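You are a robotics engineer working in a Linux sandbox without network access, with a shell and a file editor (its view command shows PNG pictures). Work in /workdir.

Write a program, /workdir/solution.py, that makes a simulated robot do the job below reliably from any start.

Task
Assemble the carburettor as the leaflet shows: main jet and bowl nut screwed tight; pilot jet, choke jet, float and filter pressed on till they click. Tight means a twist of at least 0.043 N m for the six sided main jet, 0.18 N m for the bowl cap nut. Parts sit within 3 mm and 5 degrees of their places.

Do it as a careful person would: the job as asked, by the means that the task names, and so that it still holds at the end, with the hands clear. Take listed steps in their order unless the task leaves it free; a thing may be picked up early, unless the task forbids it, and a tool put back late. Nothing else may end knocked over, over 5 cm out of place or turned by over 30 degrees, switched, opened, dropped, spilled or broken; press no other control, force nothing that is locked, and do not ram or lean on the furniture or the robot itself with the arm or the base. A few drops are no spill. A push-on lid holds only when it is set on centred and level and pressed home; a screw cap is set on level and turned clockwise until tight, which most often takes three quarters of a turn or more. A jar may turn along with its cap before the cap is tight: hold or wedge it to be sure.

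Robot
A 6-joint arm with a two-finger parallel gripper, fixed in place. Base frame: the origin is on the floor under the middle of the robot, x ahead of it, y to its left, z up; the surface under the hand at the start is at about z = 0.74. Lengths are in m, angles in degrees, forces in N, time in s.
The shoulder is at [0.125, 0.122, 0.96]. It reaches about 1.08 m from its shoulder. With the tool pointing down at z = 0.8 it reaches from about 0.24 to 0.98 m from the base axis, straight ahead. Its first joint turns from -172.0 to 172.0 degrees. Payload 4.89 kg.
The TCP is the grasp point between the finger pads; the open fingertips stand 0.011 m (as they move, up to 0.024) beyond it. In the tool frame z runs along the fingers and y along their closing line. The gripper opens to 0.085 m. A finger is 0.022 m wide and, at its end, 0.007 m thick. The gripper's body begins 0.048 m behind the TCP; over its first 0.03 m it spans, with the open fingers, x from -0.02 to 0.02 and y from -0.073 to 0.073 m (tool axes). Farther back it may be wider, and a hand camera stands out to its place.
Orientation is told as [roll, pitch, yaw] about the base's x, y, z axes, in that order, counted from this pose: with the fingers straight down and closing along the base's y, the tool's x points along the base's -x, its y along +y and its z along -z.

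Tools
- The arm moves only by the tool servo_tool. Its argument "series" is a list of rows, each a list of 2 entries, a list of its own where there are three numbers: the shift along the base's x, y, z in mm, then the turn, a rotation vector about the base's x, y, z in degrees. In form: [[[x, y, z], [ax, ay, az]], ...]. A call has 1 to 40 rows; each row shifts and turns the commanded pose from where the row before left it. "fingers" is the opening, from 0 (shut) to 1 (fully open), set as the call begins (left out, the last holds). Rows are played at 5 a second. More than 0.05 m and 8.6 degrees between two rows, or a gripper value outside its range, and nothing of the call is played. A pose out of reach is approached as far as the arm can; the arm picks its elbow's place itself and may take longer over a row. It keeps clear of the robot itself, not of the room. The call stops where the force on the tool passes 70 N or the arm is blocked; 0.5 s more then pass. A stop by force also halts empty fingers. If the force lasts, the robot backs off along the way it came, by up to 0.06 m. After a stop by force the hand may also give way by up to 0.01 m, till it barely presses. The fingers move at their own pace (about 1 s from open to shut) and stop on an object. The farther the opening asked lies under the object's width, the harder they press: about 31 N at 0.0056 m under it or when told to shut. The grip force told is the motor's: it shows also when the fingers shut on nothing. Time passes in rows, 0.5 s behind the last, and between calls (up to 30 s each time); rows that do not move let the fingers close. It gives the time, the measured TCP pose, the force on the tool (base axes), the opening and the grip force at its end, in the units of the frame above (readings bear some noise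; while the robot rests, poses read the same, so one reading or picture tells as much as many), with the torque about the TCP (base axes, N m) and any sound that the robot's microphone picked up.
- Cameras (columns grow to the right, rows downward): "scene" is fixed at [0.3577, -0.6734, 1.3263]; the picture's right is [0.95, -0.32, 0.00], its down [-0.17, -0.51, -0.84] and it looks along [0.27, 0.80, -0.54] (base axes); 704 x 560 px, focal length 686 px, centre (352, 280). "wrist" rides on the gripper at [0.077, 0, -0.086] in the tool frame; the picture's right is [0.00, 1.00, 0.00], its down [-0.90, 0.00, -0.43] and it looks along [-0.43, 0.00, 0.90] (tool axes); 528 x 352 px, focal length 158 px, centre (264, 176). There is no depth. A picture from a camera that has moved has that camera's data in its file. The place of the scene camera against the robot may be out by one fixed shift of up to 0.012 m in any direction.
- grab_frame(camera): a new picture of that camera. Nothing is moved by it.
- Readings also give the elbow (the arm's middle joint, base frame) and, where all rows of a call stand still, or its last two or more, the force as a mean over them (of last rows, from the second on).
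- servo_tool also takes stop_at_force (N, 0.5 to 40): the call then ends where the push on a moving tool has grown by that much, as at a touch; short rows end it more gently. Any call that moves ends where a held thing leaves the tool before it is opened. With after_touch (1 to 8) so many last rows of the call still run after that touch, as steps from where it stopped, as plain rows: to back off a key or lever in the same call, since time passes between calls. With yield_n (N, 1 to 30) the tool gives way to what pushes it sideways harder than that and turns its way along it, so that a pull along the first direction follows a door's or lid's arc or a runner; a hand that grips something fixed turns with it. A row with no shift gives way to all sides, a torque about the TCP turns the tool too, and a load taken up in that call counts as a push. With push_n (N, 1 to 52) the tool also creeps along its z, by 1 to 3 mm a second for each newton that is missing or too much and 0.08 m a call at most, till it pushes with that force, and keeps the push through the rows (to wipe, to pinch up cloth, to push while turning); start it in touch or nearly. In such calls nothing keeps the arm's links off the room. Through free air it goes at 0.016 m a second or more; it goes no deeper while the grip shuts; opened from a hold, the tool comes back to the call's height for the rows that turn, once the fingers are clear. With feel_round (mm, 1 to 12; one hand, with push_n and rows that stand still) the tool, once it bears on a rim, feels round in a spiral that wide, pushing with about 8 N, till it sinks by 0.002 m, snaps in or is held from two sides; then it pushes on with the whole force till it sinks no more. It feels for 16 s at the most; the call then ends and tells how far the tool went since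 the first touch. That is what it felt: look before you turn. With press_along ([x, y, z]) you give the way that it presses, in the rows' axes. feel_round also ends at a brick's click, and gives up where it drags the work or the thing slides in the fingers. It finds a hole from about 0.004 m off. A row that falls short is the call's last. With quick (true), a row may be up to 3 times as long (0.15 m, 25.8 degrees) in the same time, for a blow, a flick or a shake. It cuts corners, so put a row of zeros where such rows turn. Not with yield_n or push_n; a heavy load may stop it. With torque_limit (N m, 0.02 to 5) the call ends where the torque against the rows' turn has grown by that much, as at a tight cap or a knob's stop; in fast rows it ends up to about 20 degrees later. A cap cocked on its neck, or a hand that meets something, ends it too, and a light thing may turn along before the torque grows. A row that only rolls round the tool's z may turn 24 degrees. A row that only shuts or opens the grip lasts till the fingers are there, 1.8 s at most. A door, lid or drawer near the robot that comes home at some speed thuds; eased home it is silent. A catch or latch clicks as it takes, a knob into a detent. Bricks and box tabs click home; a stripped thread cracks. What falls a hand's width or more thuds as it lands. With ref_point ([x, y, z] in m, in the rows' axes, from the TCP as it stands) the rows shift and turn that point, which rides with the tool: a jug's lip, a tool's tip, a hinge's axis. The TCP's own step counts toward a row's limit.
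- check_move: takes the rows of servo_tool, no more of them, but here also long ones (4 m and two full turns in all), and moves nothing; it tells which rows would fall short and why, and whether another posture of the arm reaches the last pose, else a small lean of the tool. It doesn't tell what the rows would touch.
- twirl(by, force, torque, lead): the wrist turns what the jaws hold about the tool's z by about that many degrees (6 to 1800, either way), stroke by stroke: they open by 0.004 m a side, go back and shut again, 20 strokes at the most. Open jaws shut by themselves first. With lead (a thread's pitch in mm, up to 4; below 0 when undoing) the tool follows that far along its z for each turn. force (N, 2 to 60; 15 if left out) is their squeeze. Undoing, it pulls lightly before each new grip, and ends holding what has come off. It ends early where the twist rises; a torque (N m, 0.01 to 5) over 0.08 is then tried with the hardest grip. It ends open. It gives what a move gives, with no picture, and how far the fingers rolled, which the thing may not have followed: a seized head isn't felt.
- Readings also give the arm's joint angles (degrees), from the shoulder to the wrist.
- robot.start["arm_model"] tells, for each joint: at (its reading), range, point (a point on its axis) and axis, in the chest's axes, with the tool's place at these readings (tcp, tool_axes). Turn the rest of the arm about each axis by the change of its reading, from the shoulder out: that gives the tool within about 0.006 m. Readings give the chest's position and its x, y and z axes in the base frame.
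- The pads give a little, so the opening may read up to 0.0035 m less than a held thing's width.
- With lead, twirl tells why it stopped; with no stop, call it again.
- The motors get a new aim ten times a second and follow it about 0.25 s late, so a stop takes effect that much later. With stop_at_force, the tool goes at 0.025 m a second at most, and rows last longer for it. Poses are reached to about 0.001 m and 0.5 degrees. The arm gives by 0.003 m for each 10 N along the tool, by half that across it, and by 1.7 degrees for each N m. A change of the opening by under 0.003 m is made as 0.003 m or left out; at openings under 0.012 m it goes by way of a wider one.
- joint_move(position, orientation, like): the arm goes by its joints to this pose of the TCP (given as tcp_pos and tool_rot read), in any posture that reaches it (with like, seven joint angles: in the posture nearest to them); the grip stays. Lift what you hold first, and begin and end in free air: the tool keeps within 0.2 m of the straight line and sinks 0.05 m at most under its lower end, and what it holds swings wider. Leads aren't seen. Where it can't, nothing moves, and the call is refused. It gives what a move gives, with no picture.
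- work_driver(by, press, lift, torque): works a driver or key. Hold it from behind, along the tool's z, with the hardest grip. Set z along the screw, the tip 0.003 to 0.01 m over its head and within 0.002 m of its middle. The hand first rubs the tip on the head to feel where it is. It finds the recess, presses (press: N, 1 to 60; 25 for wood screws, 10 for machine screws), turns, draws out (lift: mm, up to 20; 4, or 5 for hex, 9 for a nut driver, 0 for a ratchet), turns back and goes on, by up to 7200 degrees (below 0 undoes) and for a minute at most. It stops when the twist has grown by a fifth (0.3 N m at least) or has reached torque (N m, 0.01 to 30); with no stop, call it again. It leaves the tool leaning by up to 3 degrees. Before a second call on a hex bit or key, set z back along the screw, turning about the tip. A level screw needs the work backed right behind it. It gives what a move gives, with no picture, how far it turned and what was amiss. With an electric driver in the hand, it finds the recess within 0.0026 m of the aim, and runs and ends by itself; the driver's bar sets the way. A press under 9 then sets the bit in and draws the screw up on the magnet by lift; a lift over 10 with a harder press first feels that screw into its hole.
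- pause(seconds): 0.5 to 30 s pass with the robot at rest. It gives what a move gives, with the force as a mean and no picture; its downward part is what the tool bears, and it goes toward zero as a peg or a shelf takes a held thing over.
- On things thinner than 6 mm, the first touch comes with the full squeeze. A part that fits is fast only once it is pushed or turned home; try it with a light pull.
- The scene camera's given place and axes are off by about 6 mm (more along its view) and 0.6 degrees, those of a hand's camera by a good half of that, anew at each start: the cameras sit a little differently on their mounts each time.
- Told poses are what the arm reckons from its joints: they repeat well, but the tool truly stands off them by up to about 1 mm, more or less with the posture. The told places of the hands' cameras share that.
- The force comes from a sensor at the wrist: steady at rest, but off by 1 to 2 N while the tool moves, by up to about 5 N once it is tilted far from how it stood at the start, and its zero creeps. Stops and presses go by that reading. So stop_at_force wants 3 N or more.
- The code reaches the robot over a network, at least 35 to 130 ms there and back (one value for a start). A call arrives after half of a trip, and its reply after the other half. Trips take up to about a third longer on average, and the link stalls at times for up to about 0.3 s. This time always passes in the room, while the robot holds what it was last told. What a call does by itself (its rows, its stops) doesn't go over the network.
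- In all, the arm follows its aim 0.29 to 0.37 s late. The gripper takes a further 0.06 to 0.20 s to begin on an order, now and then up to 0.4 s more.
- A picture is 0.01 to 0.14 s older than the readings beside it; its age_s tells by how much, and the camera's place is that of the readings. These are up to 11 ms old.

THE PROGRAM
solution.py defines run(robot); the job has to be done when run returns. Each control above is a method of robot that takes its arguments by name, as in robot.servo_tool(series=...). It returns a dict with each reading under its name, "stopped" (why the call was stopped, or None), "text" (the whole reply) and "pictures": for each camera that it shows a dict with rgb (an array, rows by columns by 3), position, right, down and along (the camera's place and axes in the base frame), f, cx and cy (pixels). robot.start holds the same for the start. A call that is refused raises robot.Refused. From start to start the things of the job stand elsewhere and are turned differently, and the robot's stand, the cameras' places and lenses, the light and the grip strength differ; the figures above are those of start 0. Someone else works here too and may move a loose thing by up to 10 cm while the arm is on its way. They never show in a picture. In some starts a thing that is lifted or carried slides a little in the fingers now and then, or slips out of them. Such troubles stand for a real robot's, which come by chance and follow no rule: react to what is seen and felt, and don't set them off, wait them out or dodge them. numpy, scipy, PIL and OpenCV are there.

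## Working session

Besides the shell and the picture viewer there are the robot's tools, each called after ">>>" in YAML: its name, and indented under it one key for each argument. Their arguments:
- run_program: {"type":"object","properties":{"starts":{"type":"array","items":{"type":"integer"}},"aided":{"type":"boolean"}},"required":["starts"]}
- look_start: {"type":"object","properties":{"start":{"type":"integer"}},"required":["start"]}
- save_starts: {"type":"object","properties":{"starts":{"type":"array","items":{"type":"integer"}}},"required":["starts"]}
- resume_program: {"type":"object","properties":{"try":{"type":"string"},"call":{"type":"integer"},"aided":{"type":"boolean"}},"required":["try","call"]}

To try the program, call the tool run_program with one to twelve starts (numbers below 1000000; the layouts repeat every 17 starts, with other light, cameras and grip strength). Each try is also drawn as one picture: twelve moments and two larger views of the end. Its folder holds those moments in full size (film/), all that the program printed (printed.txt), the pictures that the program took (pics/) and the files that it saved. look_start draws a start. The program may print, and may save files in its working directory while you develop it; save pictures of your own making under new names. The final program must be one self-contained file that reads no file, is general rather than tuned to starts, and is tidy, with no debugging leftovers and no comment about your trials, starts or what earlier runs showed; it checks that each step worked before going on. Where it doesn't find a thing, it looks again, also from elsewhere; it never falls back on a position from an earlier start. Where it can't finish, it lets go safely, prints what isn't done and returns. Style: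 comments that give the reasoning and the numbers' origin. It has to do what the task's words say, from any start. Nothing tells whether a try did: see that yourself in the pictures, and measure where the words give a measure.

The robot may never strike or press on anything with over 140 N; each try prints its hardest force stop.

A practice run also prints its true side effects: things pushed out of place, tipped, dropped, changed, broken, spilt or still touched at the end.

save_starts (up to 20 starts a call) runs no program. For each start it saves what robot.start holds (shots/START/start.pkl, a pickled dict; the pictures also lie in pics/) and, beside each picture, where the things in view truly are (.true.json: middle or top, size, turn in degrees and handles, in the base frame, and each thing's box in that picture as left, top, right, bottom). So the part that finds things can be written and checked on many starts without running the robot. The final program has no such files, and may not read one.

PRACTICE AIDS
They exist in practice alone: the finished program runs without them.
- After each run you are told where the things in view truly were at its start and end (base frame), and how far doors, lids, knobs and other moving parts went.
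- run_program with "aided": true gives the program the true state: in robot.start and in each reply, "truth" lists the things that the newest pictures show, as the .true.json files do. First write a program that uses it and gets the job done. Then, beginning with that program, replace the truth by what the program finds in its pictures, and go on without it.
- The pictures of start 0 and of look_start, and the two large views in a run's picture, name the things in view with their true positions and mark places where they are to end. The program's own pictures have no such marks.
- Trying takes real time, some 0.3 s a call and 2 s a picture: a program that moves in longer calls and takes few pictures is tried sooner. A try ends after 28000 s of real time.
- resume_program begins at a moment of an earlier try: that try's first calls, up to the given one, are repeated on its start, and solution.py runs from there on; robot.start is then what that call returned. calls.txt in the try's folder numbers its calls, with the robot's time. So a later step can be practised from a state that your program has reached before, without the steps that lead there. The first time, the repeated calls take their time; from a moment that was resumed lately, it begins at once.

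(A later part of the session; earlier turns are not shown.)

```bash
cd /workdir && ls && cat build.sh && cat src/a_geom.py src/b_models.py
```

```text
build.sh
dev
pics
runs
shots
solution.py
src
start0
v
#!/bin/bash
# build.sh [extra files]: concatenates the modules into solution.py
cd /workdir; cat "$@" > solution.py; python3 -c "import ast;ast.parse(open('solution.py').read())"
import cv2
import numpy as np
from scipy import ndimage
from scipy.spatial import ConvexHull
from scipy.spatial.transform import Rotation

# ---------------------------------------------------------------------------
# Poses: 4 x 4 matrices, lengths in mm, angles in degrees.
# ---------------------------------------------------------------------------

def shift(x=0.0, y=0.0, z=0.0):
    T = np.eye(4)
    T[:3, 3] = x, y, z
    return T


def turn(x=0.0, y=0.0, z=0.0):
    """Rotation by the rotation vector (x, y, z)."""
    T = np.eye(4)
    T[:3, :3] = Rotation.from_rotvec([x, y, z], degrees=True).as_matrix()
    return T


def twist(v):
    """Pose from six numbers: a shift and a rotation vector."""
    return shift(*v[:3]) @ turn(*v[3:6])


def rotvec(T):
    return Rotation.from_matrix(T[:3, :3]).as_rotvec(degrees=True)


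def inv(T):
    out = np.eye(4)
    out[:3, :3] = T[:3, :3].T
    out[:3, 3] = -T[:3, :3].T @ T[:3, 3]
    return out


def apply(T, points):
    return np.asarray(points, float) @ T[:3, :3].T + T[:3, 3]


def heading(v):
    return np.degrees(np.arctan2(v[1], v[0]))


def wrap(angle, period=360.0):
    return (angle + period / 2) % period - period / 2


def norm(v):
    return np.linalg.norm(v, axis=-1)


# ---------------------------------------------------------------------------
# Shapes: every thing is a union of convex solids, each with a colour.
# ---------------------------------------------------------------------------

def box(x0, x1, y0, y1, z0, z1):
    return np.array([(x, y, z) for x in (x0, x1) for y in (y0, y1) for z in (z0, z1)], float)


def lathe(profile, x=0.0, y=0.0, sides=24):
    """Corners of an upright round (or six-sided) solid; profile is [(radius, z), ...]."""
    a = np.arange(sides) * 2 * np.pi / sides
    return np.vstack([np.c_[x + r * np.cos(a), y + r * np.sin(a), np.full(sides, z)]
                      for r, z in profile])


def rod(r, z0, z1, x=0.0, y=0.0, sides=24):
    return lathe([(r, z0), (r, z1)], x, y, sides)


def outline(hx, hy, r, steps=5):
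    """Corners of a rectangle with half sides hx, hy and corner radius r."""
    a = np.linspace(0, np.pi / 2, steps)
    quarter = np.c_[hx - r + r * np.cos(a), hy - r + r * np.sin(a)]
    return np.vstack([quarter, quarter[::-1] * (-1, 1), -quarter, quarter[::-1] * (1, -1)])


def slab(corners, z0, z1):
    return np.vstack([np.c_[corners, np.full(len(corners), z)] for z in (z0, z1)])


def ring(outer, inner, z0, z1):
    """A flat ring between two outlines, cut into convex pieces."""
    return [slab(np.array([outer[i - 1], outer[i], inner[i], inner[i - 1]]), z0, z1)
            for i in range(len(outer))]


class Shape:
    """Solids [(colour, corners), ...] with sample points along their edges."""

    def __init__(self, solids, spacing=1.0):
        self.solids, self.spacing = solids, spacing
        self.corners = np.vstack([c for _, c in solids])
        self.middle = (self.corners.min(0) + self.corners.max(0)) / 2
        self.radius = norm(self.corners - self.middle).max()
        stops = np.cumsum([len(c) for _, c in solids])
        self.spans = [slice(stop - len(c), stop) for stop, (_, c) in zip(stops, solids)]
        self.centres = np.array([c.mean(0) for _, c in solids])
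        planes, ends, normals, owner, base = [], [], [], [], 0
        for k, (_, corners) in enumerate(solids):
            hull = ConvexHull(corners)
            planes.append(np.unique(hull.equations.round(5), axis=0))
            for i, (simplex, neighbours) in enumerate(zip(hull.simplices, hull.neighbors)):
                for m, j in enumerate(neighbours):
                    n1, n2 = hull.equations[i, :3], hull.equations[j, :3]
                    if j > i and n1 @ n2 < 0.9999:
                        ends.append(base + np.delete(simplex, m))
                        normals.append((n1, n2))
                        owner.append(k)
            base += len(corners)
        self.first_plane = np.cumsum([0] + [len(p) for p in planes[:-1]])
        self.planes = np.vstack(planes)
        ends = np.array(ends)
        length = norm(self.corners[ends[:, 1]] - self.corners[ends[:, 0]])
        count = np.maximum(np.round(length / spacing), 1).astype(int)
        edge = np.repeat(np.arange(len(ends)), count)
        part = np.concatenate([(np.arange(n) + 0.5) / n for n in count])
        a, b = self.corners[ends[edge, 0]], self.corners[ends[edge, 1]]
        points = a + part[:, None] * (b - a)
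        n1, n2 = np.array(normals)[edge].transpose(1, 0, 2)
        # A seam where two solids meet flush shows no edge.
        sharp = (n1 * n2).sum(1) < 0.8
        covered = (self.contains(points + 0.03 * n1 - 0.03 * n2)
                   | self.contains(points + 0.03 * n2 - 0.03 * n1))
        real = ~(sharp & covered & ~self.contains(points + 0.03 * (n1 + n2)))
        self.points, self.n1, self.n2, self.sharp = points[real], n1[real], n2[real], sharp[real]
        self.tangents = ((b - a) / length[edge, None])[real]
        self.owner = np.array(owner)[edge][real]  # DEV
        self.ends, self.part = ends[edge][real], part[real]  # DEV

    def back_to_front(self, eye):
        return np.argsort(self.centres @ (eye - self.middle))

    def distances(self, points):
        """Signed distance of the points to each solid (too small beside its corners)."""
        return np.maximum.reduceat(points @ self.planes[:, :3].T + self.planes[:, 3],
                                   self.first_plane, axis=1)

    def contains(self, points):
        return self.distances(points).min(1) < 0

    def skin(self, spacing):
        """Points spread over the outer faces."""
        points = []
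        for _, corners in self.solids:
            for a, b, c in corners[ConvexHull(corners).simplices]:
                n = int(max(norm(np.array([b - a, c - a, c - b]))) / spacing) + 1
                u, v = np.mgrid[:n + 1, :n + 1].reshape(2, -1, 1) / n
                points.append((a + u * (b - a) + v * (c - a))[(u + v)[:, 0] < 1.001])
        points = np.vstack(points)
        points = points[np.unique((points / spacing).round(), axis=0, return_index=True)[1]]
        return np.vstack([self.corners, points[self.distances(points).min(1) > -0.2]])

    def hides(self, points, eye):
        """Which points are hidden from the eye by one of the solids."""
        rays = eye - points
        rays /= norm(rays)[:, None]
        # The ray starts 0.4 mm out, and the solids are shrunk by 0.03 mm, so that
        # an edge isn't hidden by its own faces.
        height = (points + 0.4 * rays) @ self.planes[:, :3].T + self.planes[:, 3] + 0.03
        slope = rays @ self.planes[:, :3].T
        cross = -height / np.where(np.abs(slope) < 1e-9, 1e-9, slope)
        entering = slope <= -1e-9
        enter = np.maximum.reduceat(np.where(entering, cross, 0.0), self.first_plane, axis=1)
        leave = np.minimum.reduceat(np.where(entering, 1e9, cross), self.first_plane, axis=1)
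        return (np.maximum(enter, 0) < leave).any(1)

    def seen_edges(self, eye):
        """Indices of the edge samples that show from the eye (in the shape's frame)."""
        rays = eye - self.points
        front1, front2 = (rays * self.n1).sum(1) > 0, (rays * self.n2).sum(1) > 0
        index = np.flatnonzero((front1 != front2) | (front1 & self.sharp))
        return index[~self.hides(self.points[index], eye)]


# ---------------------------------------------------------------------------
# The things. Sizes are measured from camera pictures, to about 0.2 mm.
# A part's z runs along its axis as assembled, from its lower end up.
# ---------------------------------------------------------------------------

def along_y(corners, z):
    return apply(shift(z=z) @ turn(x=-90), corners)


def along_x(corners, y, z):
    return apply(shift(y=y, z=z) @ turn(y=90), corners)


def body_solids():
    """Origin on the table under the tower; x points to the forks and the leaflet."""
    solids = [('red', box(-49.7, 49.7, -64.8, 64.8, 0, 6)),
              ('grey', rod(15.5, 6, 60)),
              ('grey', slab(outline(33.1, 29.1, 6), 75, 80)),
              ('grey', slab(outline(29.6, 25.6, 3.1), 80, 84)),
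              ('grey', box(-22, 22, -20, 20, 60, 75)),
              ('grey', box(19.2, 33.2, -57.5, -20, 68, 73)),
              ('brass', rod(2.55, 73, 85.5, 26.1, -50.5)),
              ('grey', along_y(rod(24.1, 33, 54.3, sides=40), 51.8)),
              ('grey', along_y(lathe([(17.4, 27), (24.1, 33)], sides=40), 51.8)),
              ('grey', along_y(rod(17.4, -51.6, 33, sides=40), 51.8)),
              ('brass', along_x(rod(5, -39, -35, sides=6), 0, 51.8)),
              ('black', along_x(rod(3, -35, -26), 0, 51.8)),
              ('grey', along_x(rod(4.7, -26, -10), 0, 51.8))]
    solids += [('steel', rod(5.5, 6, 10, x, y, 6)) for x in (-39.2, 39.2) for y in (-54.1, 54.1)]
    # Choke socket, pilot socket, tower and needle seat, each with its dark bore.
    for colour, x, y, r, bore, top in (('grey', -21, -13, 6, 3.4, 93), ('grey', -21, 13, 5.25, 2.55, 92.7),
                                       ('grey', 0, 0, 7, 4.8, 118), ('brass', 16, 0, 5, 2.85, 92)):
        solids += [(colour, rod(r, 84, top, x, y)), ('black', rod(bore, top - 1, top + 0.1, x, y))]
    for y in (-17, 17):
        solids += [('grey', box(x0, x1, y - 1.9, y + 1.9, z0, z1)) for x0, x1, z0, z1 in
                   ((20.5, 28.5, 84, 98.9), (20.5, 22.65, 98.9, 104.4), (26.35, 28.5, 98.9, 104.4))]
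    return solids


def float_solids():
    """Two black lobes, joined by a brass plate to the steel hinge pin."""
    solids = []
    for side in (-1, 1):
        middle = (side * 15.85, -5.35)
        solids.append(('black', np.vstack([slab(outline(6.45, 15.15, 2, 3) + middle, 1.2, 17.4),
                                           slab(outline(5.25, 13.95, 1, 3) + middle, 0, 18.6)])))
    return solids + [('steel', along_x(rod(1.5, -20, 20, sides=16), 17.6, 12.2)),
                     ('brass', box(-12.3, 12.3, 4.7, 17.6, 11.7, 12.7))]


def circle(r):
    return rod(r, 0, 1)[:24, :2]


SHAPES = {name: Shape(solids, spacing) for name, spacing, solids in (
    ('body', 1.5, body_solids()),
    ('choke jet', 0.8, [('steel', lathe([(2.1, 0), (2.6, 0.5), (2.6, 8.2)])), ('green', rod(4.9, 8.2, 19))]),
    ('pilot jet', 0.8, [('brass', lathe([(1.35, 0), (1.85, 0.5), (1.85, 8)])), ('brass', rod(3.9, 8, 19))]),
    ('needle', 0.8, [('steel', lathe([(1, 0), (2.5, 2.5), (2.5, 15.1), (2.1, 15.5)]))]),
    ('tube', 0.8, [('brass', rod(3.4, 0, 26)), ('brass', rod(5.5, 26, 32)), ('brass', rod(2.6, 31, 32.1))]),
    ('main jet', 0.8, [('brass', lathe([(2.1, 0), (2.5, 0.4), (2.5, 4.7)])),
                       ('brass', apply(turn(z=30), rod(5.15, 4.7, 12.6, sides=6)))]),
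    ('float', 1.0, float_solids()),
    ('gasket', 1.5, [('orange', c) for c in ring(outline(30.1, 34, 7), outline(26.1, 30, 3), 0, 1.5)]),
    ('bowl', 1.5, [('grey', slab(outline(29.1, 33.2, 6.2), 0, 31)), ('black', rod(7.2, 30, 31.1))]),
    ('washer', 1.0, [('red', c) for c in ring(circle(12.1), circle(7.35), 0, 2)]),
    ('nut', 1.0, [('brass', apply(turn(z=30), lathe([(12.7, 0), (12.7, 21.1), (11.3, 23)], sides=6))),
                  ('brass', rod(7.1, -0.1, 1))]),
    ('filter', 1.0, [('black', rod(6.3, 0, 15.2)), ('white', rod(3, 42, 52)),
                     ('cream', lathe([(9, 15.2), (11, 17.2), (11, 40), (9, 42)]))]),
    ('jet block', 4.0, [('wood', box(-70, 70, -50, 50, 0, 10)), ('wood', box(43, 47, 9, 41, 10, 17))]),
    ('ribbed board', 3.0, [('wood', box(-45, 45, -20, 20, 0, 6)), ('wood', box(-45, 45, -16, -8, 6, 14)),
                           ('wood', box(-45, 45, 8, 16, 6, 14))]),
    ('peg block', 3.0, [('wood', box(-25, 25, -25, 25, 0, 10)), ('wood', rod(2.5, 10, 17))]),
    ('fuse block', 4.0, [('pine', box(-65, 65, -55, 55, 0, 16)), ('pine', box(-48, 48, -38, 38, 16, 24))]),
    ('leaflet', 8.0, [('white', np.array([(x, y, z) for x, z in ((0, 0), (193, 0), (193, 265))
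                                          for y in (-210, 210)], float))]),
)}
SHAPES['other leaflet'] = SHAPES['leaflet']
```

```bash
cd /workdir && cat src/c_arm.py src/d_hand.py
```

```text
# ---------------------------------------------------------------------------
# The arm.
# ---------------------------------------------------------------------------

DOWN = np.diag([-1.0, 1.0, -1.0, 1.0])   # tool axes at roll, pitch, yaw = 0
FULL_OPENING = 85.0
ROW_SHIFT, ROW_TURN, ROWS = 45.0, 8.2, 40  # just under servo_tool's limits
STILL = [[0.0, 0.0, 0.0], [0.0, 0.0, 0.0]]


class Trouble(Exception):
    """A step didn't work out; the message says what was seen or felt."""


class Slipped(Trouble):
    """The held part has left the fingers."""


def raised(T, by):
    return shift(z=by) @ T


def fingertip(opening):
    """How far the fingertips stand beyond the TCP: they swing on 57 mm links."""
    return np.sqrt(57.15 ** 2 - (opening / 2 - 6.3) ** 2) - 32.8


def lean_and_yaw(T):
    """Splits an orientation into a yaw about the vertical and a lean away from it."""
    axis = np.cross((0, 0, -1), T[:3, 2])
    lean = axis / max(norm(axis), 1e-9) * np.degrees(np.arctan2(norm(axis), -T[2, 2]))
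    return lean, heading((turn(*-lean) @ T @ DOWN)[:3, 0])


class Arm:
    """Moves the tool by poses. `aim` is the commanded pose, `pose` the measured one."""

    def __init__(self, robot):
        self.robot = robot
        self.opening = FULL_OPENING
        self.clicks = 0
        self.read(robot.start)
        self.aim = self.pose
        model = robot.start['arm_model']
        chest = np.array(robot.start['chest position']) * 1000
        point, axis = chest + np.array(model['point']) * 1000, np.array(model['axis'])

        def across(a, b):
            return norm(np.cross(point[a] - point[b], axis[1]))

        self.base = point[0]
        self.upper_arm, self.forearm = across(1, 3), across(3, 4)
        self.side_offset = (point[6] - point[0]) @ axis[1]
        self.wrist_link = (point[5] - point[6]) @ axis[5]
        self.hand_length = (chest + np.array(model['tcp']) * 1000 - point[5]) @ axis[6]

    def read(self, reply):
        self.pose = shift(*np.array(reply['tcp_pos']) * 1000)
        self.pose[:3, :3] = (Rotation.from_euler('xyz', reply['tool_rot'], degrees=True).as_matrix()
                             @ DOWN[:3, :3])
        self.width = reply['gripper_width'] * 1000
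        self.force = np.array(reply['contact_force'])
        self.clicks += 'snap' in str(reply.get('heard'))
        self.reply = reply
        return reply

    def posture(self, T):
        """First joint, last joint, stretch (0 to 1) and the wrist's centres for a tool pose."""
        wrist = T[:3, 3] - self.hand_length * T[:3, 2]
        out = wrist - self.base
        swing = heading(out) - np.degrees(np.arcsin(min(self.side_offset / norm(out[:2]), 1)))
        side = turn(z=swing)[:3, 1]
        link = np.cross(side, T[:3, 2])
        link /= norm(link)
        roll = np.degrees(np.arctan2(np.cross(link, T[:3, 0]) @ T[:3, 2], link @ T[:3, 0]))
        knee = wrist + self.wrist_link * link
        forearm_end = knee - self.side_offset * side
        stretch = norm(forearm_end - self.base) / (self.upper_arm + self.forearm)
        return swing, roll, stretch, np.array([wrist, knee, forearm_end])

    def between(self, A, B, step=ROW_SHIFT):
        """Poses on the straight way from A to B, yawing round the way that the last joint allows."""
        (lean_a, yaw_a), (lean_b, yaw_b) = lean_and_yaw(A), lean_and_yaw(B)
        change = np.subtract(self.posture(B)[:2], self.posture(A)[:2])
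        by_joints = change[0] - change[1]
        yaw = by_joints + wrap(yaw_b - yaw_a - by_joints)
        way, lean = B[:3, 3] - A[:3, 3], lean_b - lean_a
        n = int(max(norm(way) / step, (abs(yaw) + norm(lean)) / ROW_TURN)) + 1
        return [shift(*A[:3, 3] + s * way) @ turn(*lean_a + s * lean) @ turn(z=yaw_a + s * yaw) @ DOWN
                for s in np.arange(1, n + 1) / n]

    def rows(self, poses):
        return [[(B[:3, 3] - A[:3, 3]).tolist(), rotvec(B @ inv(A)).tolist()]
                for A, B in zip([self.aim] + poses, poses)]

    def servo(self, rows, **options):
        return self.read(self.robot.servo_tool(series=rows, fingers=self.opening / FULL_OPENING, **options))

    def move(self, *stops, step=ROW_SHIFT, rest=1, **options):
        """Goes through the stops in straight lines. Returns why it was stopped, or None."""
        poses = []
        for A, B in zip((self.aim,) + stops, stops):
            poses += self.between(A, B, step)
        poses += [poses[-1]] * rest
        for i in range(0, len(poses), ROWS):
            part = poses[i:i + ROWS]
            stopped = self.servo(self.rows(part), **options)['stopped']
            if stopped and 'left the tool' in stopped:
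                self.aim = self.pose
                raise Slipped('it slipped out of the fingers')
            off = part[-1][:3, 3] - self.pose[:3, 3], rotvec(part[-1] @ inv(self.pose))
            if not stopped and max(norm(off[0]), norm(off[1])) > 3 + 0.3 * norm(self.force):
                stopped = 'the arm fell short'
                print('SHORT', np.round(off, 1), self.reply['text'][:100])  # DEV
            self.aim = self.pose if stopped else part[-1]
            if stopped:
                return stopped
        return None

    def grip(self, opening):
        self.opening = opening
        return self.servo([STILL])

    def settle(self, T):
        """Takes out what the pose is off by. The arm's aim goes in steps of 1 mm and 0.5 degrees."""
        for _ in range(2):
            self.aim = self.pose
            if np.abs(T - self.pose)[:3, 3].max() < 0.55 and norm(rotvec(T @ inv(self.pose))) < 0.6:
                break
            self.move(T, rest=2)
        self.aim = self.pose


# ---------------------------------------------------------------------------
# Room for the hand.
# ---------------------------------------------------------------------------

def hand_boxes(opening):
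    """Boxes round the hand in the tool frame: (x0, x1, y0, y1, z0, z1, wanted gap)."""
    tip, face = fingertip(opening), opening / 2
    finger = [(-11, 11, face, face + 7, tip - 38, tip, 0.0),             # pad
              (-7.5, 7.5, face, face + 13.5, tip - 40, tip - 6, 0.0),    # its backing
              (-14, 14, face, face + 32, tip - 66, tip - 39, 1.0),       # knuckle
              (-20, 20, 0, max(face + 32, 62), -100, tip - 62, 2.0)]     # links
    return np.array(finger + [(x0, x1, -y1, -y0, z0, z1, gap) for x0, x1, y0, y1, z0, z1, gap in finger]
                    + [(-40, 40, -40, 40, -200, -75, 3.0),               # gripper body and flange
                       (-56, -35, -18, 18, -122, -84, 3.0),              # its plug
                       (35, 75, -10, 10, -132, -100, 3.0),               # camera stalk
                       (70, 88, -14, 14, -118, -84, 3.0),                # camera
                       (65, 99, -14, 14, -108, -88, 3.0)], float)


WRIST_RADIUS = 85.0   # holds each wrist joint's housing, with a gap

# Spacing of the points that stand for a thing, and the gap to keep from it.
# The leaflet stands loose and is placed least exactly.
OBSTACLES = {'leaflet': (9.0, 12.0), 'other leaflet': (9.0, 12.0),
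             'fuse block': (6.0, 5.0), 'jet block': (4.0, 1.0),
             'ribbed board': (3.0, 1.0), 'peg block': (3.0, 1.0), 'bowl': (3.0, 0.5), 'body': (2.5, 0.0)}
SKINS = {name: shape.skin(OBSTACLES.get(name, (2.0,))[0]) for name, shape in SHAPES.items()}


class Room:
    """Tells the room round the hand (mm, 15 at most) among things at the given poses."""

    def __init__(self, arm, table, poses):
        self.arm, self.table = arm, table
        self.clouds = [apply(pose, SKINS[name]) for name, pose in poses.items()]
        self.gaps = [OBSTACLES.get(name, (0, 0.5))[1] for name in poses]
        self.middles = np.array([apply(pose, SHAPES[name].middle) for name, pose in poses.items()]).reshape(-1, 3)
        self.radii = np.array([SHAPES[name].radius for name in poses])

    def __call__(self, T, opening, load=None, table=True):
        """`load`: corners of a held part in the tool frame. Without `table`, the pads may touch the table."""
        _, roll, stretch, joints = self.arm.posture(T)
        # The last joint ends near 170 degrees; nearer than 200 mm the wrist meets the arm's own stand.
        if abs(roll) > 163 or stretch > 0.97 or norm(joints[:, :2] - self.arm.base[:2]).min() < 200:
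            return -99.0
        boxes = hand_boxes(opening)
        if load is not None:
            boxes = np.vstack([boxes, np.r_[np.c_[load.min(0), load.max(0)].ravel(), 0]])
        middle, half = (boxes[:, 1:6:2] + boxes[:, 0:6:2]) / 2, (boxes[:, 1:6:2] - boxes[:, 0:6:2]) / 2

        def distances(points):
            out = np.abs(points[:, None] - middle) - half
            return (norm(np.maximum(out, 0)) + np.minimum(out.max(2), 0) - boxes[:, 6]).min(1)

        above = apply(T, middle)[:, 2] - half @ np.abs(T[2, :3]) - boxes[:, 6] - self.table
        if not table:
            above[boxes[:, 6] == 0] += 15 * (above[boxes[:, 6] == 0] > -1.0)
        least = min(15.0, above.min(), joints[:, 2].min() - WRIST_RADIUS - self.table)
        low, high = (middle - half).min(0) - 27, (middle + half).max(0) + 27
        near_hand = distances(apply(inv(T), self.middles)) < self.radii + 27
        for cloud, gap, centre, radius, near in zip(self.clouds, self.gaps, self.middles, self.radii, near_hand):
            for joint in joints[norm(joints - centre) < radius + WRIST_RADIUS + 27]:
                least = min(least, norm(cloud - joint).min() - gap - WRIST_RADIUS)
            if near:
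                local = apply(inv(T), cloud)
                local = local[((local > low) & (local < high)).all(1)]
                if len(local):
                    least = min(least, distances(local).min() - gap)
        return least

    def from_above(self, T, opening, wanted=15.0, table=True):
        """The least room on the way straight down to T; gives up where it's less than `wanted`."""
        least = self(T, opening, table=table)
        for height in (8, 20, 40, 70, 110):
            if least < wanted:
                break
            least = min(least, self(raised(T, height), opening, table=table))
        return least
```

```bash
cd /workdir && cat src/e_vision.py src/f_find.py
```

```text
# ---------------------------------------------------------------------------
# Pictures.
# ---------------------------------------------------------------------------

def ramp(x, a, b):
    return np.clip((x - a) / (b - a), 0, 1)


def colour_maps(rgb):
    """For each colour name, how much each pixel looks like it (0 to 1).

    Hues are taken as ratios, so that shadows don't count. Grey, black and white are
    told from the blue bench by its own colour nearby, which lamps wash out in places.
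    """
    r, g, b = cv2.GaussianBlur(rgb.astype(np.float32), (0, 0), 0.6).transpose(2, 0, 1)
    total = r + g + b + 20
    warm, green = (r - b) / total, (g - (r + b) / 2) / total
    bench = (ramp(warm, -0.055, -0.085) * ramp(np.abs(green), 0.05, 0.035) * ramp(total, 80, 140))

    def on_bench(values):
        sums = np.dstack([values * bench, bench])
        small = cv2.resize(sums, None, fx=0.25, fy=0.25, interpolation=cv2.INTER_AREA)
        small = cv2.GaussianBlur(small, (0, 0), 2.5) + 0.02 * small.mean((0, 1)) + 1e-6
        return cv2.resize(small[..., 0] / small[..., 1], rgb.shape[1::-1])

    other = ramp(warm / np.minimum(on_bench(warm), -0.07), 0.75, 0.45)
    light = total / on_bench(total)
    hue = np.degrees(np.arctan2(green + 0.003, warm + 0.04))
    plain = ramp(np.hypot(warm + 0.02, 1.5 * green), 0.11, 0.07)
    yellow = ramp(warm, -0.01, 0.06) * ramp(hue, 2, 7) * ramp(hue, 65, 45)
    brown = ramp(warm, 0.0, 0.06) * ramp(hue, -17, -12) * ramp(hue, 7, 2)
    glare = ramp(np.minimum(r, b), 215, 245)
    # Polished steel mirrors the bench, so it often shows only as a streak darker or lighter than it.
    streak = ramp(np.abs(np.log(total / (3.1 * cv2.medianBlur((total / 3.1).astype(np.uint8), 15)))), 0.06, 0.2)
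    return {'bench': 1 - other,
            'red': ramp(warm, 0.02, 0.1) * ramp(hue, -11, -16),
            'orange': ramp(warm, 0.03, 0.13) * ramp(hue, -20, -14) * ramp(hue, 8, 3) * ramp(light, 0.7, 1.0),
            'wood': brown * ramp(light, 1.4, 1.1),
            'pine': ramp(warm, 0.05, 0.12) * ramp(hue, -6, -1) * ramp(light, 0.8, 1.1),
            'brass': np.maximum(yellow, 0.7 * glare),
            'cream': np.maximum(yellow * ramp(light, 0.5, 0.9), glare),
            'green': ramp(green, 0.03, 0.08) * ramp(hue, 45, 65),
            'grey': other * plain * ramp(light, 0.25, 0.45),
            'steel': np.maximum(other * plain, streak * np.maximum(1 - other, plain)),
            'white': other * plain * ramp(light, 0.8, 1.1),
            'black': np.maximum(other * plain * ramp(light, 1.0, 0.7), ramp(light, 0.45, 0.3)),
            'any': other}


def fill(canvas, pixels, value):
    hull = cv2.convexHull(np.round(np.clip(pixels, -1e4, 1e4) * 16).astype(np.int32))
    cv2.fillConvexPoly(canvas, hull, value, shift=4)


class Camera:
    """What is learnt of a camera: how it truly sits against its told place."""

    def __init__(self):
        self.correction = np.eye(4)


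class View:
    """One picture. `hand` is (tool pose, opening) for the wrist camera, whose view the fingers cut."""

    def __init__(self, picture, camera, hand=None):
        self.camera, self.hand = camera, hand
        self.told = shift(*np.array(picture['position']) * 1000)
        axes = np.column_stack([picture['right'], picture['down'], picture['along']])
        self.told[:3, :3] = Rotation.from_matrix(axes).as_matrix()
        self.f, self.centre = picture['f'], np.array([picture['cx'], picture['cy']]) - 0.5
        self.rgb = np.asarray(picture['rgb'])
        self.size = np.array(self.rgb.shape[1::-1])
        self.colours = {name: (m * 255).astype(np.uint8) for name, m in colour_maps(self.rgb).items()}
        self.open = np.ones(self.rgb.shape[:2], np.uint8)
        if hand:
            tool, opening = hand
            for limits in hand_boxes(opening)[:8]:
                corners = apply(inv(self.pose) @ tool, box(*limits[:6]))
                corners[:, 2] = np.maximum(corners[:, 2], 5)
                fill(self.open, self.pixels(corners), 0)

    @property
    def pose(self):
        return self.told @ self.camera.correction

    @property
    def eye(self):
        return self.pose[:3, 3]

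    def pixels(self, local):
        return self.centre + self.f * local[..., :2] / local[..., 2:]

    def on_plane(self, pixels, z):
        """The points at height z that show at these pixels."""
        rays = np.c_[(pixels - self.centre) / self.f, np.ones(len(pixels))] @ self.pose[:3, :3].T
        return self.eye + rays * (z - self.eye[2]) / np.minimum(rays[:, 2:], -1e-3)

    def lookup(self, image, points):
        """The image's values where the points show; 0 outside the picture and behind the fingers."""
        local = apply(inv(self.pose), points)
        uv = self.pixels(local).round()
        inside = (local[:, 2] > 20) & (uv >= 0).all(1) & (uv < self.size).all(1)
        u, v = (uv * inside[:, None]).astype(int).T
        return image[v, u] * inside * self.open[v, u]

    def grain(self, point):
        """Millimetres a pixel at this point."""
        ray = point - self.eye
        return np.maximum(ray @ self.pose[:3, 2], 0.4 * norm(ray)) ** 1.5 / norm(ray) ** 0.5 / self.f

    def sees(self, point):
        return bool(self.lookup(self.open, point[None])[0])


def hidden(points, eye, others):
    """Which points are hidden from the eye by one of the other things, [(shape, pose), ...]."""
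    out = np.zeros(len(points), bool)
    middle = points.mean(0)
    reach = norm(points - middle).max()
    for shape, pose in others:
        centre = apply(pose, shape.middle)
        along = np.clip((centre - middle) @ (eye - middle) / norm(eye - middle) ** 2, 0, 1)
        if norm(middle + along * (eye - middle) - centre) < reach + shape.radius:
            out |= shape.hides(apply(inv(pose), points), apply(inv(pose), eye))
    return out


class Patch:
    """The piece of a picture round a thing, redrawn as if the camera looked straight at it."""

    HALF = 30   # pixels; the thing's radius takes 22 of them

    def __init__(self, view, shape, pose, slide=0.0, others=()):
        self.shape, self.eye = shape, view.eye
        self.middle = apply(pose, shape.middle)
        ahead = (self.middle - self.eye) / norm(self.middle - self.eye)
        right = np.cross(view.pose[:3, 1], ahead)
        right /= norm(right)
        self.axes = np.column_stack([right, np.cross(ahead, right), ahead])
        scale = (shape.radius + 1) / 22
        self.f = norm(self.middle - self.eye) / scale
        self.slide = int(slide / scale)
        half = self.HALF + self.slide
        grid = np.dstack([*np.mgrid[-half:half + 1, -half:half + 1][::-1], np.full((2 * half + 1,) * 2, self.f)])
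        rays = grid @ self.axes.T
        local = rays @ view.pose[:3, :3]
        local[..., 2] = np.maximum(local[..., 2], 1e-3)
        uv = view.pixels(local).astype(np.float32)
        self.open = cv2.remap(view.open, uv, None, cv2.INTER_NEAREST).astype(np.float32)
        # Only what stands higher than the thing can hide it.
        top = apply(pose, shape.corners)[:, 2].max()
        taller = [(s, p) for s, p in others if apply(p, s.corners)[:, 2].max() > top + 1]
        if taller and top < self.eye[2] - 20:
            few = cv2.resize(rays, (24, 24)).reshape(-1, 3)
            points = self.eye + few * (top - self.eye[2]) / np.minimum(few[:, 2:], -0.05 * self.f)
            shown = ~hidden(points, self.eye, taller).reshape(24, 24)
            self.open *= cv2.resize(shown.astype(np.float32), self.open.shape) > 0.8
        self.colours = sorted({colour for colour, _ in shape.solids})
        self.maps = [(cv2.remap(view.colours[c], uv, None, cv2.INTER_LINEAR) / np.float32(255) - 0.5) * self.open
                     for c in self.colours]
        # The rim that has to be of another colour lies just outside the picture's blur.
        blur = view.grain(self.middle) / scale
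        self.inner, self.outer = (cv2.getStructuringElement(cv2.MORPH_ELLIPSE, (2 * int(r) + 1,) * 2)
                                  for r in (min(0.7 * blur + 0.5, 4), min(max(2 * blur + 1.5, 3), 7)))

    def match(self, pose):
        """Slides the thing's outline over the patch.

        Returns the best fit (1 = right colours inside and none of them round it), the share
        of the thing that shows, and the pose moved to there.
        """
        labels = np.zeros((2 * self.HALF + 1,) * 2, np.uint8)
        T = inv(pose)
        eye = apply(T, self.eye)
        local = (apply(pose, self.shape.corners) - self.eye) @ self.axes
        uv = self.HALF + self.f * local[:, :2] / np.maximum(local[:, 2:], 1)
        for k in self.shape.back_to_front(eye):
            fill(labels, uv[self.shape.spans[k]], 1 + self.colours.index(self.shape.solids[k][0]))
        body = (labels > 0).astype(np.uint8)
        outside = 1 - cv2.dilate(body, self.inner)
        score, weights = 0.0, 0.0
        for k, colour_map in enumerate(self.maps):
            inside = (labels == k + 1).astype(np.uint8)
            rim = cv2.dilate(inside, self.outer) * outside
            weight = np.sqrt(inside.sum())
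            if weight:
                mask = inside / inside.sum() - rim / rim.sum() if rim.any() else 2 * inside / inside.sum()
                score = score + weight * cv2.matchTemplate(colour_map, mask.astype(np.float32), cv2.TM_CCORR)
                weights += weight
        if not weights:
            return 0.0, 0.0, pose
        v, u = np.unravel_index(score.argmax(), score.shape)
        around = cv2.dilate(body, self.outer)
        shown = (self.open[v:v + len(body), u:u + len(body)] * around).sum() / around.sum()
        ray = self.axes @ (u - self.slide, v - self.slide, self.f)
        moved = self.eye + ray * (self.middle[2] - self.eye[2]) / min(ray[2], -1e-3) - self.middle
        return score[v, u] / weights / max(shown, 0.5), shown, shift(*moved * (self.slide > 0)) @ pose


def find_edges(rgb, pixels, normals, density, reach):
    """For each pixel: how far along its normal the picture's edge lies, and a weight for that.

    The whole outline is first slid, by up to `reach` pixels, to where it meets the most edges;
    each pixel then takes the edge nearest to there, which keeps it off neighbouring edges.
    """
    image = cv2.GaussianBlur(rgb.astype(np.float32), (0, 0), 0.5)
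    steps = np.arange(-reach - 3, reach + 3.01, 0.5)
    profile = 0
    for sideways in (-0.7, 0, 0.7):
        start = pixels + sideways * normals[:, ::-1] * (1, -1)
        at = (start[:, None] + steps[:, None] * normals[:, None]).astype(np.float32)
        profile = profile + cv2.remap(image, at, None, cv2.INTER_CUBIC, borderMode=cv2.BORDER_REPLICATE) / 3
    slope = norm(profile[:, 2:] - profile[:, :-2])
    a, b, c = slope[:, :-2], slope[:, 1:-1], slope[:, 2:]
    steps, each = steps[2:-2], np.arange(len(pixels))
    slides = np.mgrid[-reach:reach + 0.1:0.5, -reach:reach + 0.1:0.5].reshape(2, -1).T
    slides = slides[norm(slides) <= reach]
    met = np.sqrt(b)[each, np.round(2 * (slides @ normals.T - steps[0])).astype(int)] @ density
    common = normals @ slides[(met * (1 - 0.05 * (norm(slides) / max(reach, 1)) ** 2)).argmax()]
    width = 0.8 + 0.15 * reach
    merit = (b >= a) * (b > c) * np.sqrt(b) * np.exp(-0.5 * ((steps - common[:, None]) / width) ** 2)
    best = each, merit.argmax(1)
    a, b, c = a[best], b[best], c[best]
    offset = steps[best[1]] + np.clip(0.25 * (a - c) / np.minimum(a - 2 * b + c, -1e-6), -0.5, 0.5)
    return offset, density * ramp(b, 4, 20) * (merit[best] > 0.1) / (1 + ((offset - common) / (width - 0.45)) ** 2)


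def edge_errors(view, camera_pose, shape, pose, reach, others):
    """Edge points of the thing, the picture's offsets from them (px), their weights and gradients."""
    eye = camera_pose[:3, 3]
    index = shape.seen_edges(apply(inv(pose), eye))
    points = apply(pose, shape.points[index])
    keep = view.lookup(cv2.erode(view.open, np.ones((5, 5)), borderValue=0), points) > 0
    if keep.any():
        keep[keep] = ~hidden(points[keep], eye, others)
    if keep.sum() < 6:
        return None
    index, points = index[keep], points[keep]
    local = apply(inv(camera_pose), points)
    uv = view.pixels(local)
    run = view.pixels(local + 0.1 * shape.tangents[index] @ (inv(camera_pose) @ pose)[:3, :3].T) - uv
    normals = run[:, ::-1] * (1, -1) / np.maximum(norm(run), 1e-6)[:, None]
    # Samples that crowd into one pixel tell no more than one does.
    density = np.minimum(norm(run) * 10 * shape.spacing, 1)
    offset, weight = find_edges(view.rgb, uv, normals, density, reach)
    gradient = np.c_[normals, -(normals * local[:, :2]).sum(1) / local[:, 2]] * view.f / local[:, 2:]
    return points, local, offset, weight, gradient, density


def likeness(views, shape, pose, others=()):
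    """How well the pictures show the thing at this pose, from 0 to 1: by its colours, and by
    the share of its edges that are where they should be. Near and whole views count most.
    None where no view shows it."""
    total = weights = 0.0
    for view in views:
        found = edge_errors(view, view.pose, shape, pose, 0, others)
        if found is not None:
            colours, shown, _ = Patch(view, shape, pose, others=others).match(pose)
            weight = max(shown - 0.3, 0) / view.grain(apply(pose, shape.middle)) ** 2
            total += weight * (0.7 * colours + 0.3 * found[3].sum() / found[5].sum())
            weights += weight
    return total / weights if weights > 0 else None


def refine(views, shape, pose, freedom, reaches=(2, 1, 0, 0), others=(), frame=None, calibrate=False):
    """Moves the thing till its edges lie on those of the pictures (Gauss-Newton).

    `freedom` tells how far it may be off: along and about the axes of `frame` (the base's
    by default), in mm and degrees. Each view may be off by 0.3 mm, as the arm's told poses are.
    With `calibrate`, the place of the views' camera on its mount is fitted too.
    """
    axes = (np.eye(4) if frame is None else frame)[:3, :3]
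    spread = np.r_[freedom, np.repeat([4.0, 0.5], 3) if calibrate else np.zeros(6),
                   np.tile(np.repeat([0.3, 0.05], 3), len(views))]
    stiffness = 1 / np.maximum(spread, 1e-4) ** 2
    moved = np.zeros(len(spread))
    for reach in reaches:
        A, b = np.diag(stiffness), -stiffness * moved
        middle = apply(pose, shape.middle)
        for k, view in enumerate(views):
            own = slice(12 + 6 * k, 18 + 6 * k)
            camera_pose = view.pose @ twist(moved[own])
            found = edge_errors(view, camera_pose, shape, pose, reach, others)
            if found is None:
                continue
            points, local, offset, weight, gradient, _ = found
            push = gradient @ camera_pose[:3, :3].T
            J = np.zeros((len(points), len(spread)))
            J[:, :6] = np.c_[push @ axes, np.radians(np.cross(points - middle, push)) @ axes]
            J[:, 6:12] = J[:, own] = -np.c_[gradient, np.radians(np.cross(local, gradient))]
            weight = weight / 0.5 ** 2
            A += J.T @ (J * weight[:, None])
            b += J.T @ (offset * weight)
        step = np.linalg.solve(A, b)
        moved += step
        pose = shift(*middle + axes @ step[:3]) @ turn(*axes @ step[3:6]) @ shift(*-middle) @ pose
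        if calibrate:
            views[0].camera.correction = views[0].camera.correction @ twist(step[6:12])
    return pose


# ---------------------------------------------------------------------------
# Finding things.
# ---------------------------------------------------------------------------

# In the leaflet's order.
PARTS = ('choke jet', 'pilot jet', 'needle', 'tube', 'main jet', 'float', 'gasket', 'bowl', 'washer', 'nut', 'filter')


def resting(name, x=0.0, y=0.0):
    """The thing turned about x and y, with its middle over the origin and its lowest point at z = 0."""
    shape, T = SHAPES[name], turn(x=x, y=y)
    return shift(*-apply(T, shape.middle)[:2], -apply(T, shape.corners)[:, 2].min()) @ T


# The ways that a thing can rest, the usual one first: (turn about x, turn about y, the yaw after
# which it looks the same again, 0 for a round thing). A lying part has its x up.
LYING = (0, -90, 360)
RESTS = {name: [(resting(name, x, y), period) for x, y, period in ways] for name, ways in {
    'body': [(0, 0, 360)], 'jet block': [(0, 0, 180)], 'ribbed board': [(0, 0, 180)], 'peg block': [(0, 0, 90)],
    'fuse block': [(0, 0, 180)], 'choke jet': [LYING], 'pilot jet': [LYING], 'main jet': [LYING],
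    'filter': [LYING], 'needle': [(0, 0, 0), LYING], 'tube': [(0, 0, 0), (0, -85.4, 360)],
    'float': [(0, 0, 360)], 'gasket': [(0, 0, 180)], 'bowl': [(0, 0, 180)],
    'washer': [(0, 0, 0)], 'nut': [(0, 0, 60), LYING, (180, 0, 60)]}.items()}

# The colour that gives a thing away, the radius of that blot, and its height over the table.
BLOTS = {'body': ('red', 55, 6), 'jet block': ('wood', 55, 10), 'ribbed board': ('wood', 30, 10),
         'peg block': ('wood', 25, 10), 'fuse block': ('pine', 55, 16), 'choke jet': ('green', 6, 5),
         'pilot jet': ('brass', 6, 4), 'main jet': ('brass', 6, 5), 'filter': ('cream', 13, 11),
         'needle': ('steel', 4, 10), 'tube': ('brass', 8, 16), 'float': ('black', 20, 10),
         'gasket': ('orange', 45, 15), 'bowl': ('grey', 32, 20), 'washer': ('red', 14, 18), 'nut': ('brass', 13, 12)}


def inside(outline, points):
    """How far the points lie within an outline that is given by its half planes."""
    return -(points[:, :2] @ outline[:, :2].T + outline[:, 2]).max(1)


def plan_of(views, colour, points, others, bench=None):
    """How much of a colour the views show at these points. Where they disagree, it counts less."""
    values, weights = [], []
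    for view in views:
        clear = np.ones_like(view.open)
        for shape, pose in others:
            local = apply(inv(view.pose) @ pose, shape.corners)
            local[:, 2] = np.maximum(local[:, 2], 5)
            for (own, _), span in zip(shape.solids, shape.spans):
                # A part with a strong colour still shows where it lies on the red plate or a board.
                if own == colour or own not in ('red', 'wood') or colour in ('steel', 'grey', 'black'):
                    fill(clear, view.pixels(local[span]), 0)
        weight = view.lookup(cv2.erode(clear, np.ones((5, 5))), points) / view.grain(points) ** 2
        value = view.lookup(view.colours[colour], points) / 255
        if bench is not None:
            table, outline = bench
            behind = view.eye + (points - view.eye) * (view.eye[2] - table) / (view.eye[2] - points[:, 2:])
            weight *= inside(outline, behind) > 5
        values.append(value)
        weights.append(weight)
    values, weights = np.array(values), np.array(weights)
    share = weights / np.maximum(weights.sum(0), 1e-9)
    mean = (share * values).sum(0)
    doubt = np.sqrt((share * (values - mean) ** 2).sum(0))
    return np.maximum(mean - 0.4 * doubt, 0) * (1 - 0.5 * share.max(0) ** 3)


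def find_bench(views, body):
    """The bench's height and the half planes of its outline: the rectangle round the largest blue area."""
    x, y = np.mgrid[-400:400:4, -600:600:4]
    points = apply(body, np.c_[x.ravel(), y.ravel(), np.zeros(x.size)])
    blue = plan_of(views, 'bench', points, [(SHAPES['body'], body)]).reshape(x.shape) > 0.45
    labels, _ = ndimage.label(ndimage.binary_opening(blue, iterations=2))
    largest = labels.ravel() == 1 + np.bincount(labels.ravel())[1:].argmax()
    corners = cv2.boxPoints(cv2.minAreaRect(points[largest, :2].astype(np.float32)))
    return body[2, 3], ConvexHull(corners).equations


def blots(views, name, centre, reach, others, bench, count):
    """The places within reach of the centre (which lies on the table) where the thing's colour stands out."""
    colour, radius, height = BLOTS[name]
    step = max(radius / 4, 1.5)
    n = int(reach / step) + 8
    grid = np.dstack([*np.mgrid[-n:n + 1, -n:n + 1] * step, np.full((2 * n + 1,) * 2, height)])
    points = centre + grid.reshape(-1, 3)
    wanted = norm(grid[..., :2]).ravel() < reach + 2 * radius
    if bench is not None:
        wanted &= inside(bench[1], points) > 0
    for shape, pose in others:
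        if shape is SHAPES['leaflet']:
            x, y, _ = apply(inv(pose), points).T
            wanted &= (x < -4) | (np.abs(y) > 225)
    plan = np.zeros(grid.shape[:2])
    plan.flat[wanted] = plan_of(views, colour, points[wanted], others, bench)
    size = radius / step
    merit = cv2.GaussianBlur(plan, (0, 0), 0.55 * size) - cv2.GaussianBlur(plan, (0, 0), 1.5 * size)
    if bench is None:
        # The floor and the furniture have all kinds of colours, but no bench round them.
        blue = plan_of(views, 'bench', points, others).reshape(plan.shape)
        merit *= ramp(cv2.GaussianBlur(blue, (0, 0), 1.5 * size), 0.03, 0.2)
    merit *= (merit == ndimage.maximum_filter(merit, int(3 * size) + 1)) & (norm(grid[..., :2]) < reach)
    order = np.argsort(-merit.ravel())[:count]
    return points[order[merit.flat[order] > max(0.004, 0.15 * merit.max())]]


def best_views(views, point, others, count=4):
    """The views that show this point, the sharpest first."""
    views = sorted((view for view in views if view.sees(point)), key=lambda view: view.grain(point))
    return [view for view in views if not hidden(point[None], view.eye, others)[0]][:count]


def levels(name, point, table, others):
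    """The heights on which a thing near this point may rest: the table, the red plate, boards and their ribs."""
    heights = {table, table + {'gasket': 14, 'washer': 17}.get(name, 0)}
    for shape, pose in others if name in PARTS else ():
        local = apply(inv(pose), point)[:2]
        for colour, corners in shape.solids if shape is not SHAPES['washer'] else ():
            beyond = np.maximum(corners.min(0)[:2] - local, local - corners.max(0)[:2]).max()
            if colour in ('red', 'wood') and beyond < 0.4 * SHAPES[name].radius + 2:
                heights.add(table + corners[:, 2].max())
    return heights


def find(views, name, centre, reach, others=(), bench=None, count=6, rests=None):
    """Candidates for a thing, [(likeness, pose), ...], the likeliest first."""
    shape, found = SHAPES[name], []
    for blot in blots(views, name, centre, reach, others, bench, count):
        near = best_views(views, blot, others)
        for level in levels(name, blot, centre[2], others) if near else ():
            for rest, period in RESTS[name][:rests]:
                poses = [shift(*blot[:2], level) @ turn(z=yaw) @ rest for yaw in np.arange(0, max(period, 1), 15)]
                patches = [Patch(view, shape, poses[0], 0.8 * shape.radius, others) for view in near[:2]]
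                matches = [max((p.match(pose) for p in patches), key=lambda m: m[0] * m[1]) for pose in poses]
                scores = np.array([score * shown for score, shown, _ in matches])
                # The outline tells a hexagon's yaw badly, so its edges are tried from every start.
                peak = (scores >= np.roll(scores, 1)) & (scores >= np.roll(scores, -1)) | (period == 60)
                slack = round(np.clip(0.2 * shape.radius / near[0].grain(blot), 2, 6))
                for k in np.argsort(-scores * peak)[:min(peak.sum(), 3)]:
                    pose = refine(near, shape, matches[k][2], (4, 4, 0, 0, 0, 10), (slack, 2, 1, 0), others)
                    found.append((likeness(near, shape, pose, others) or 0.0, pose))
    return sorted(found, key=lambda f: -f[0])


def find_leaflets(views, body):
    """Poses of the leaflets behind the body: a 420 mm lower edge, with white behind it and bench before it."""
    step = 3.0
    x, y = np.mgrid[-40:360:step, -1000:600:step]
    points = apply(body, np.c_[x.ravel(), y.ravel(), np.zeros(x.size)])
    white, bench = (plan_of(views, c, points, [(SHAPES['body'], body)]) for c in ('white', 'bench'))
    plan = (white - bench).reshape(x.shape).astype(np.float32)
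    dx, dy = np.mgrid[-105:106:step, -240:241:step]
    scores, yaws = [], np.arange(-20.0, 21.0)
    for yaw in yaws:
        u, v = np.tensordot(turn(z=-yaw)[:2, :2], [dx, dy], 1)
        sheet = (u > 0) & (u < 12) & (np.abs(v) < 210)
        around = (u > -12) & (u < 12) & ~sheet
        scores.append(cv2.filter2D(plan, -1, (sheet / sheet.sum() - around / around.sum()).astype(np.float32)))
    scores, found = np.array(scores), []
    while scores.max() > 0.8:
        k, i, j = np.unravel_index(scores.argmax(), scores.shape)
        found.append(body @ shift(x[i, j], y[i, j]) @ turn(z=yaws[k]))
        scores[:, np.abs(y - y[i, j]) < 420] = 0
    return found
```

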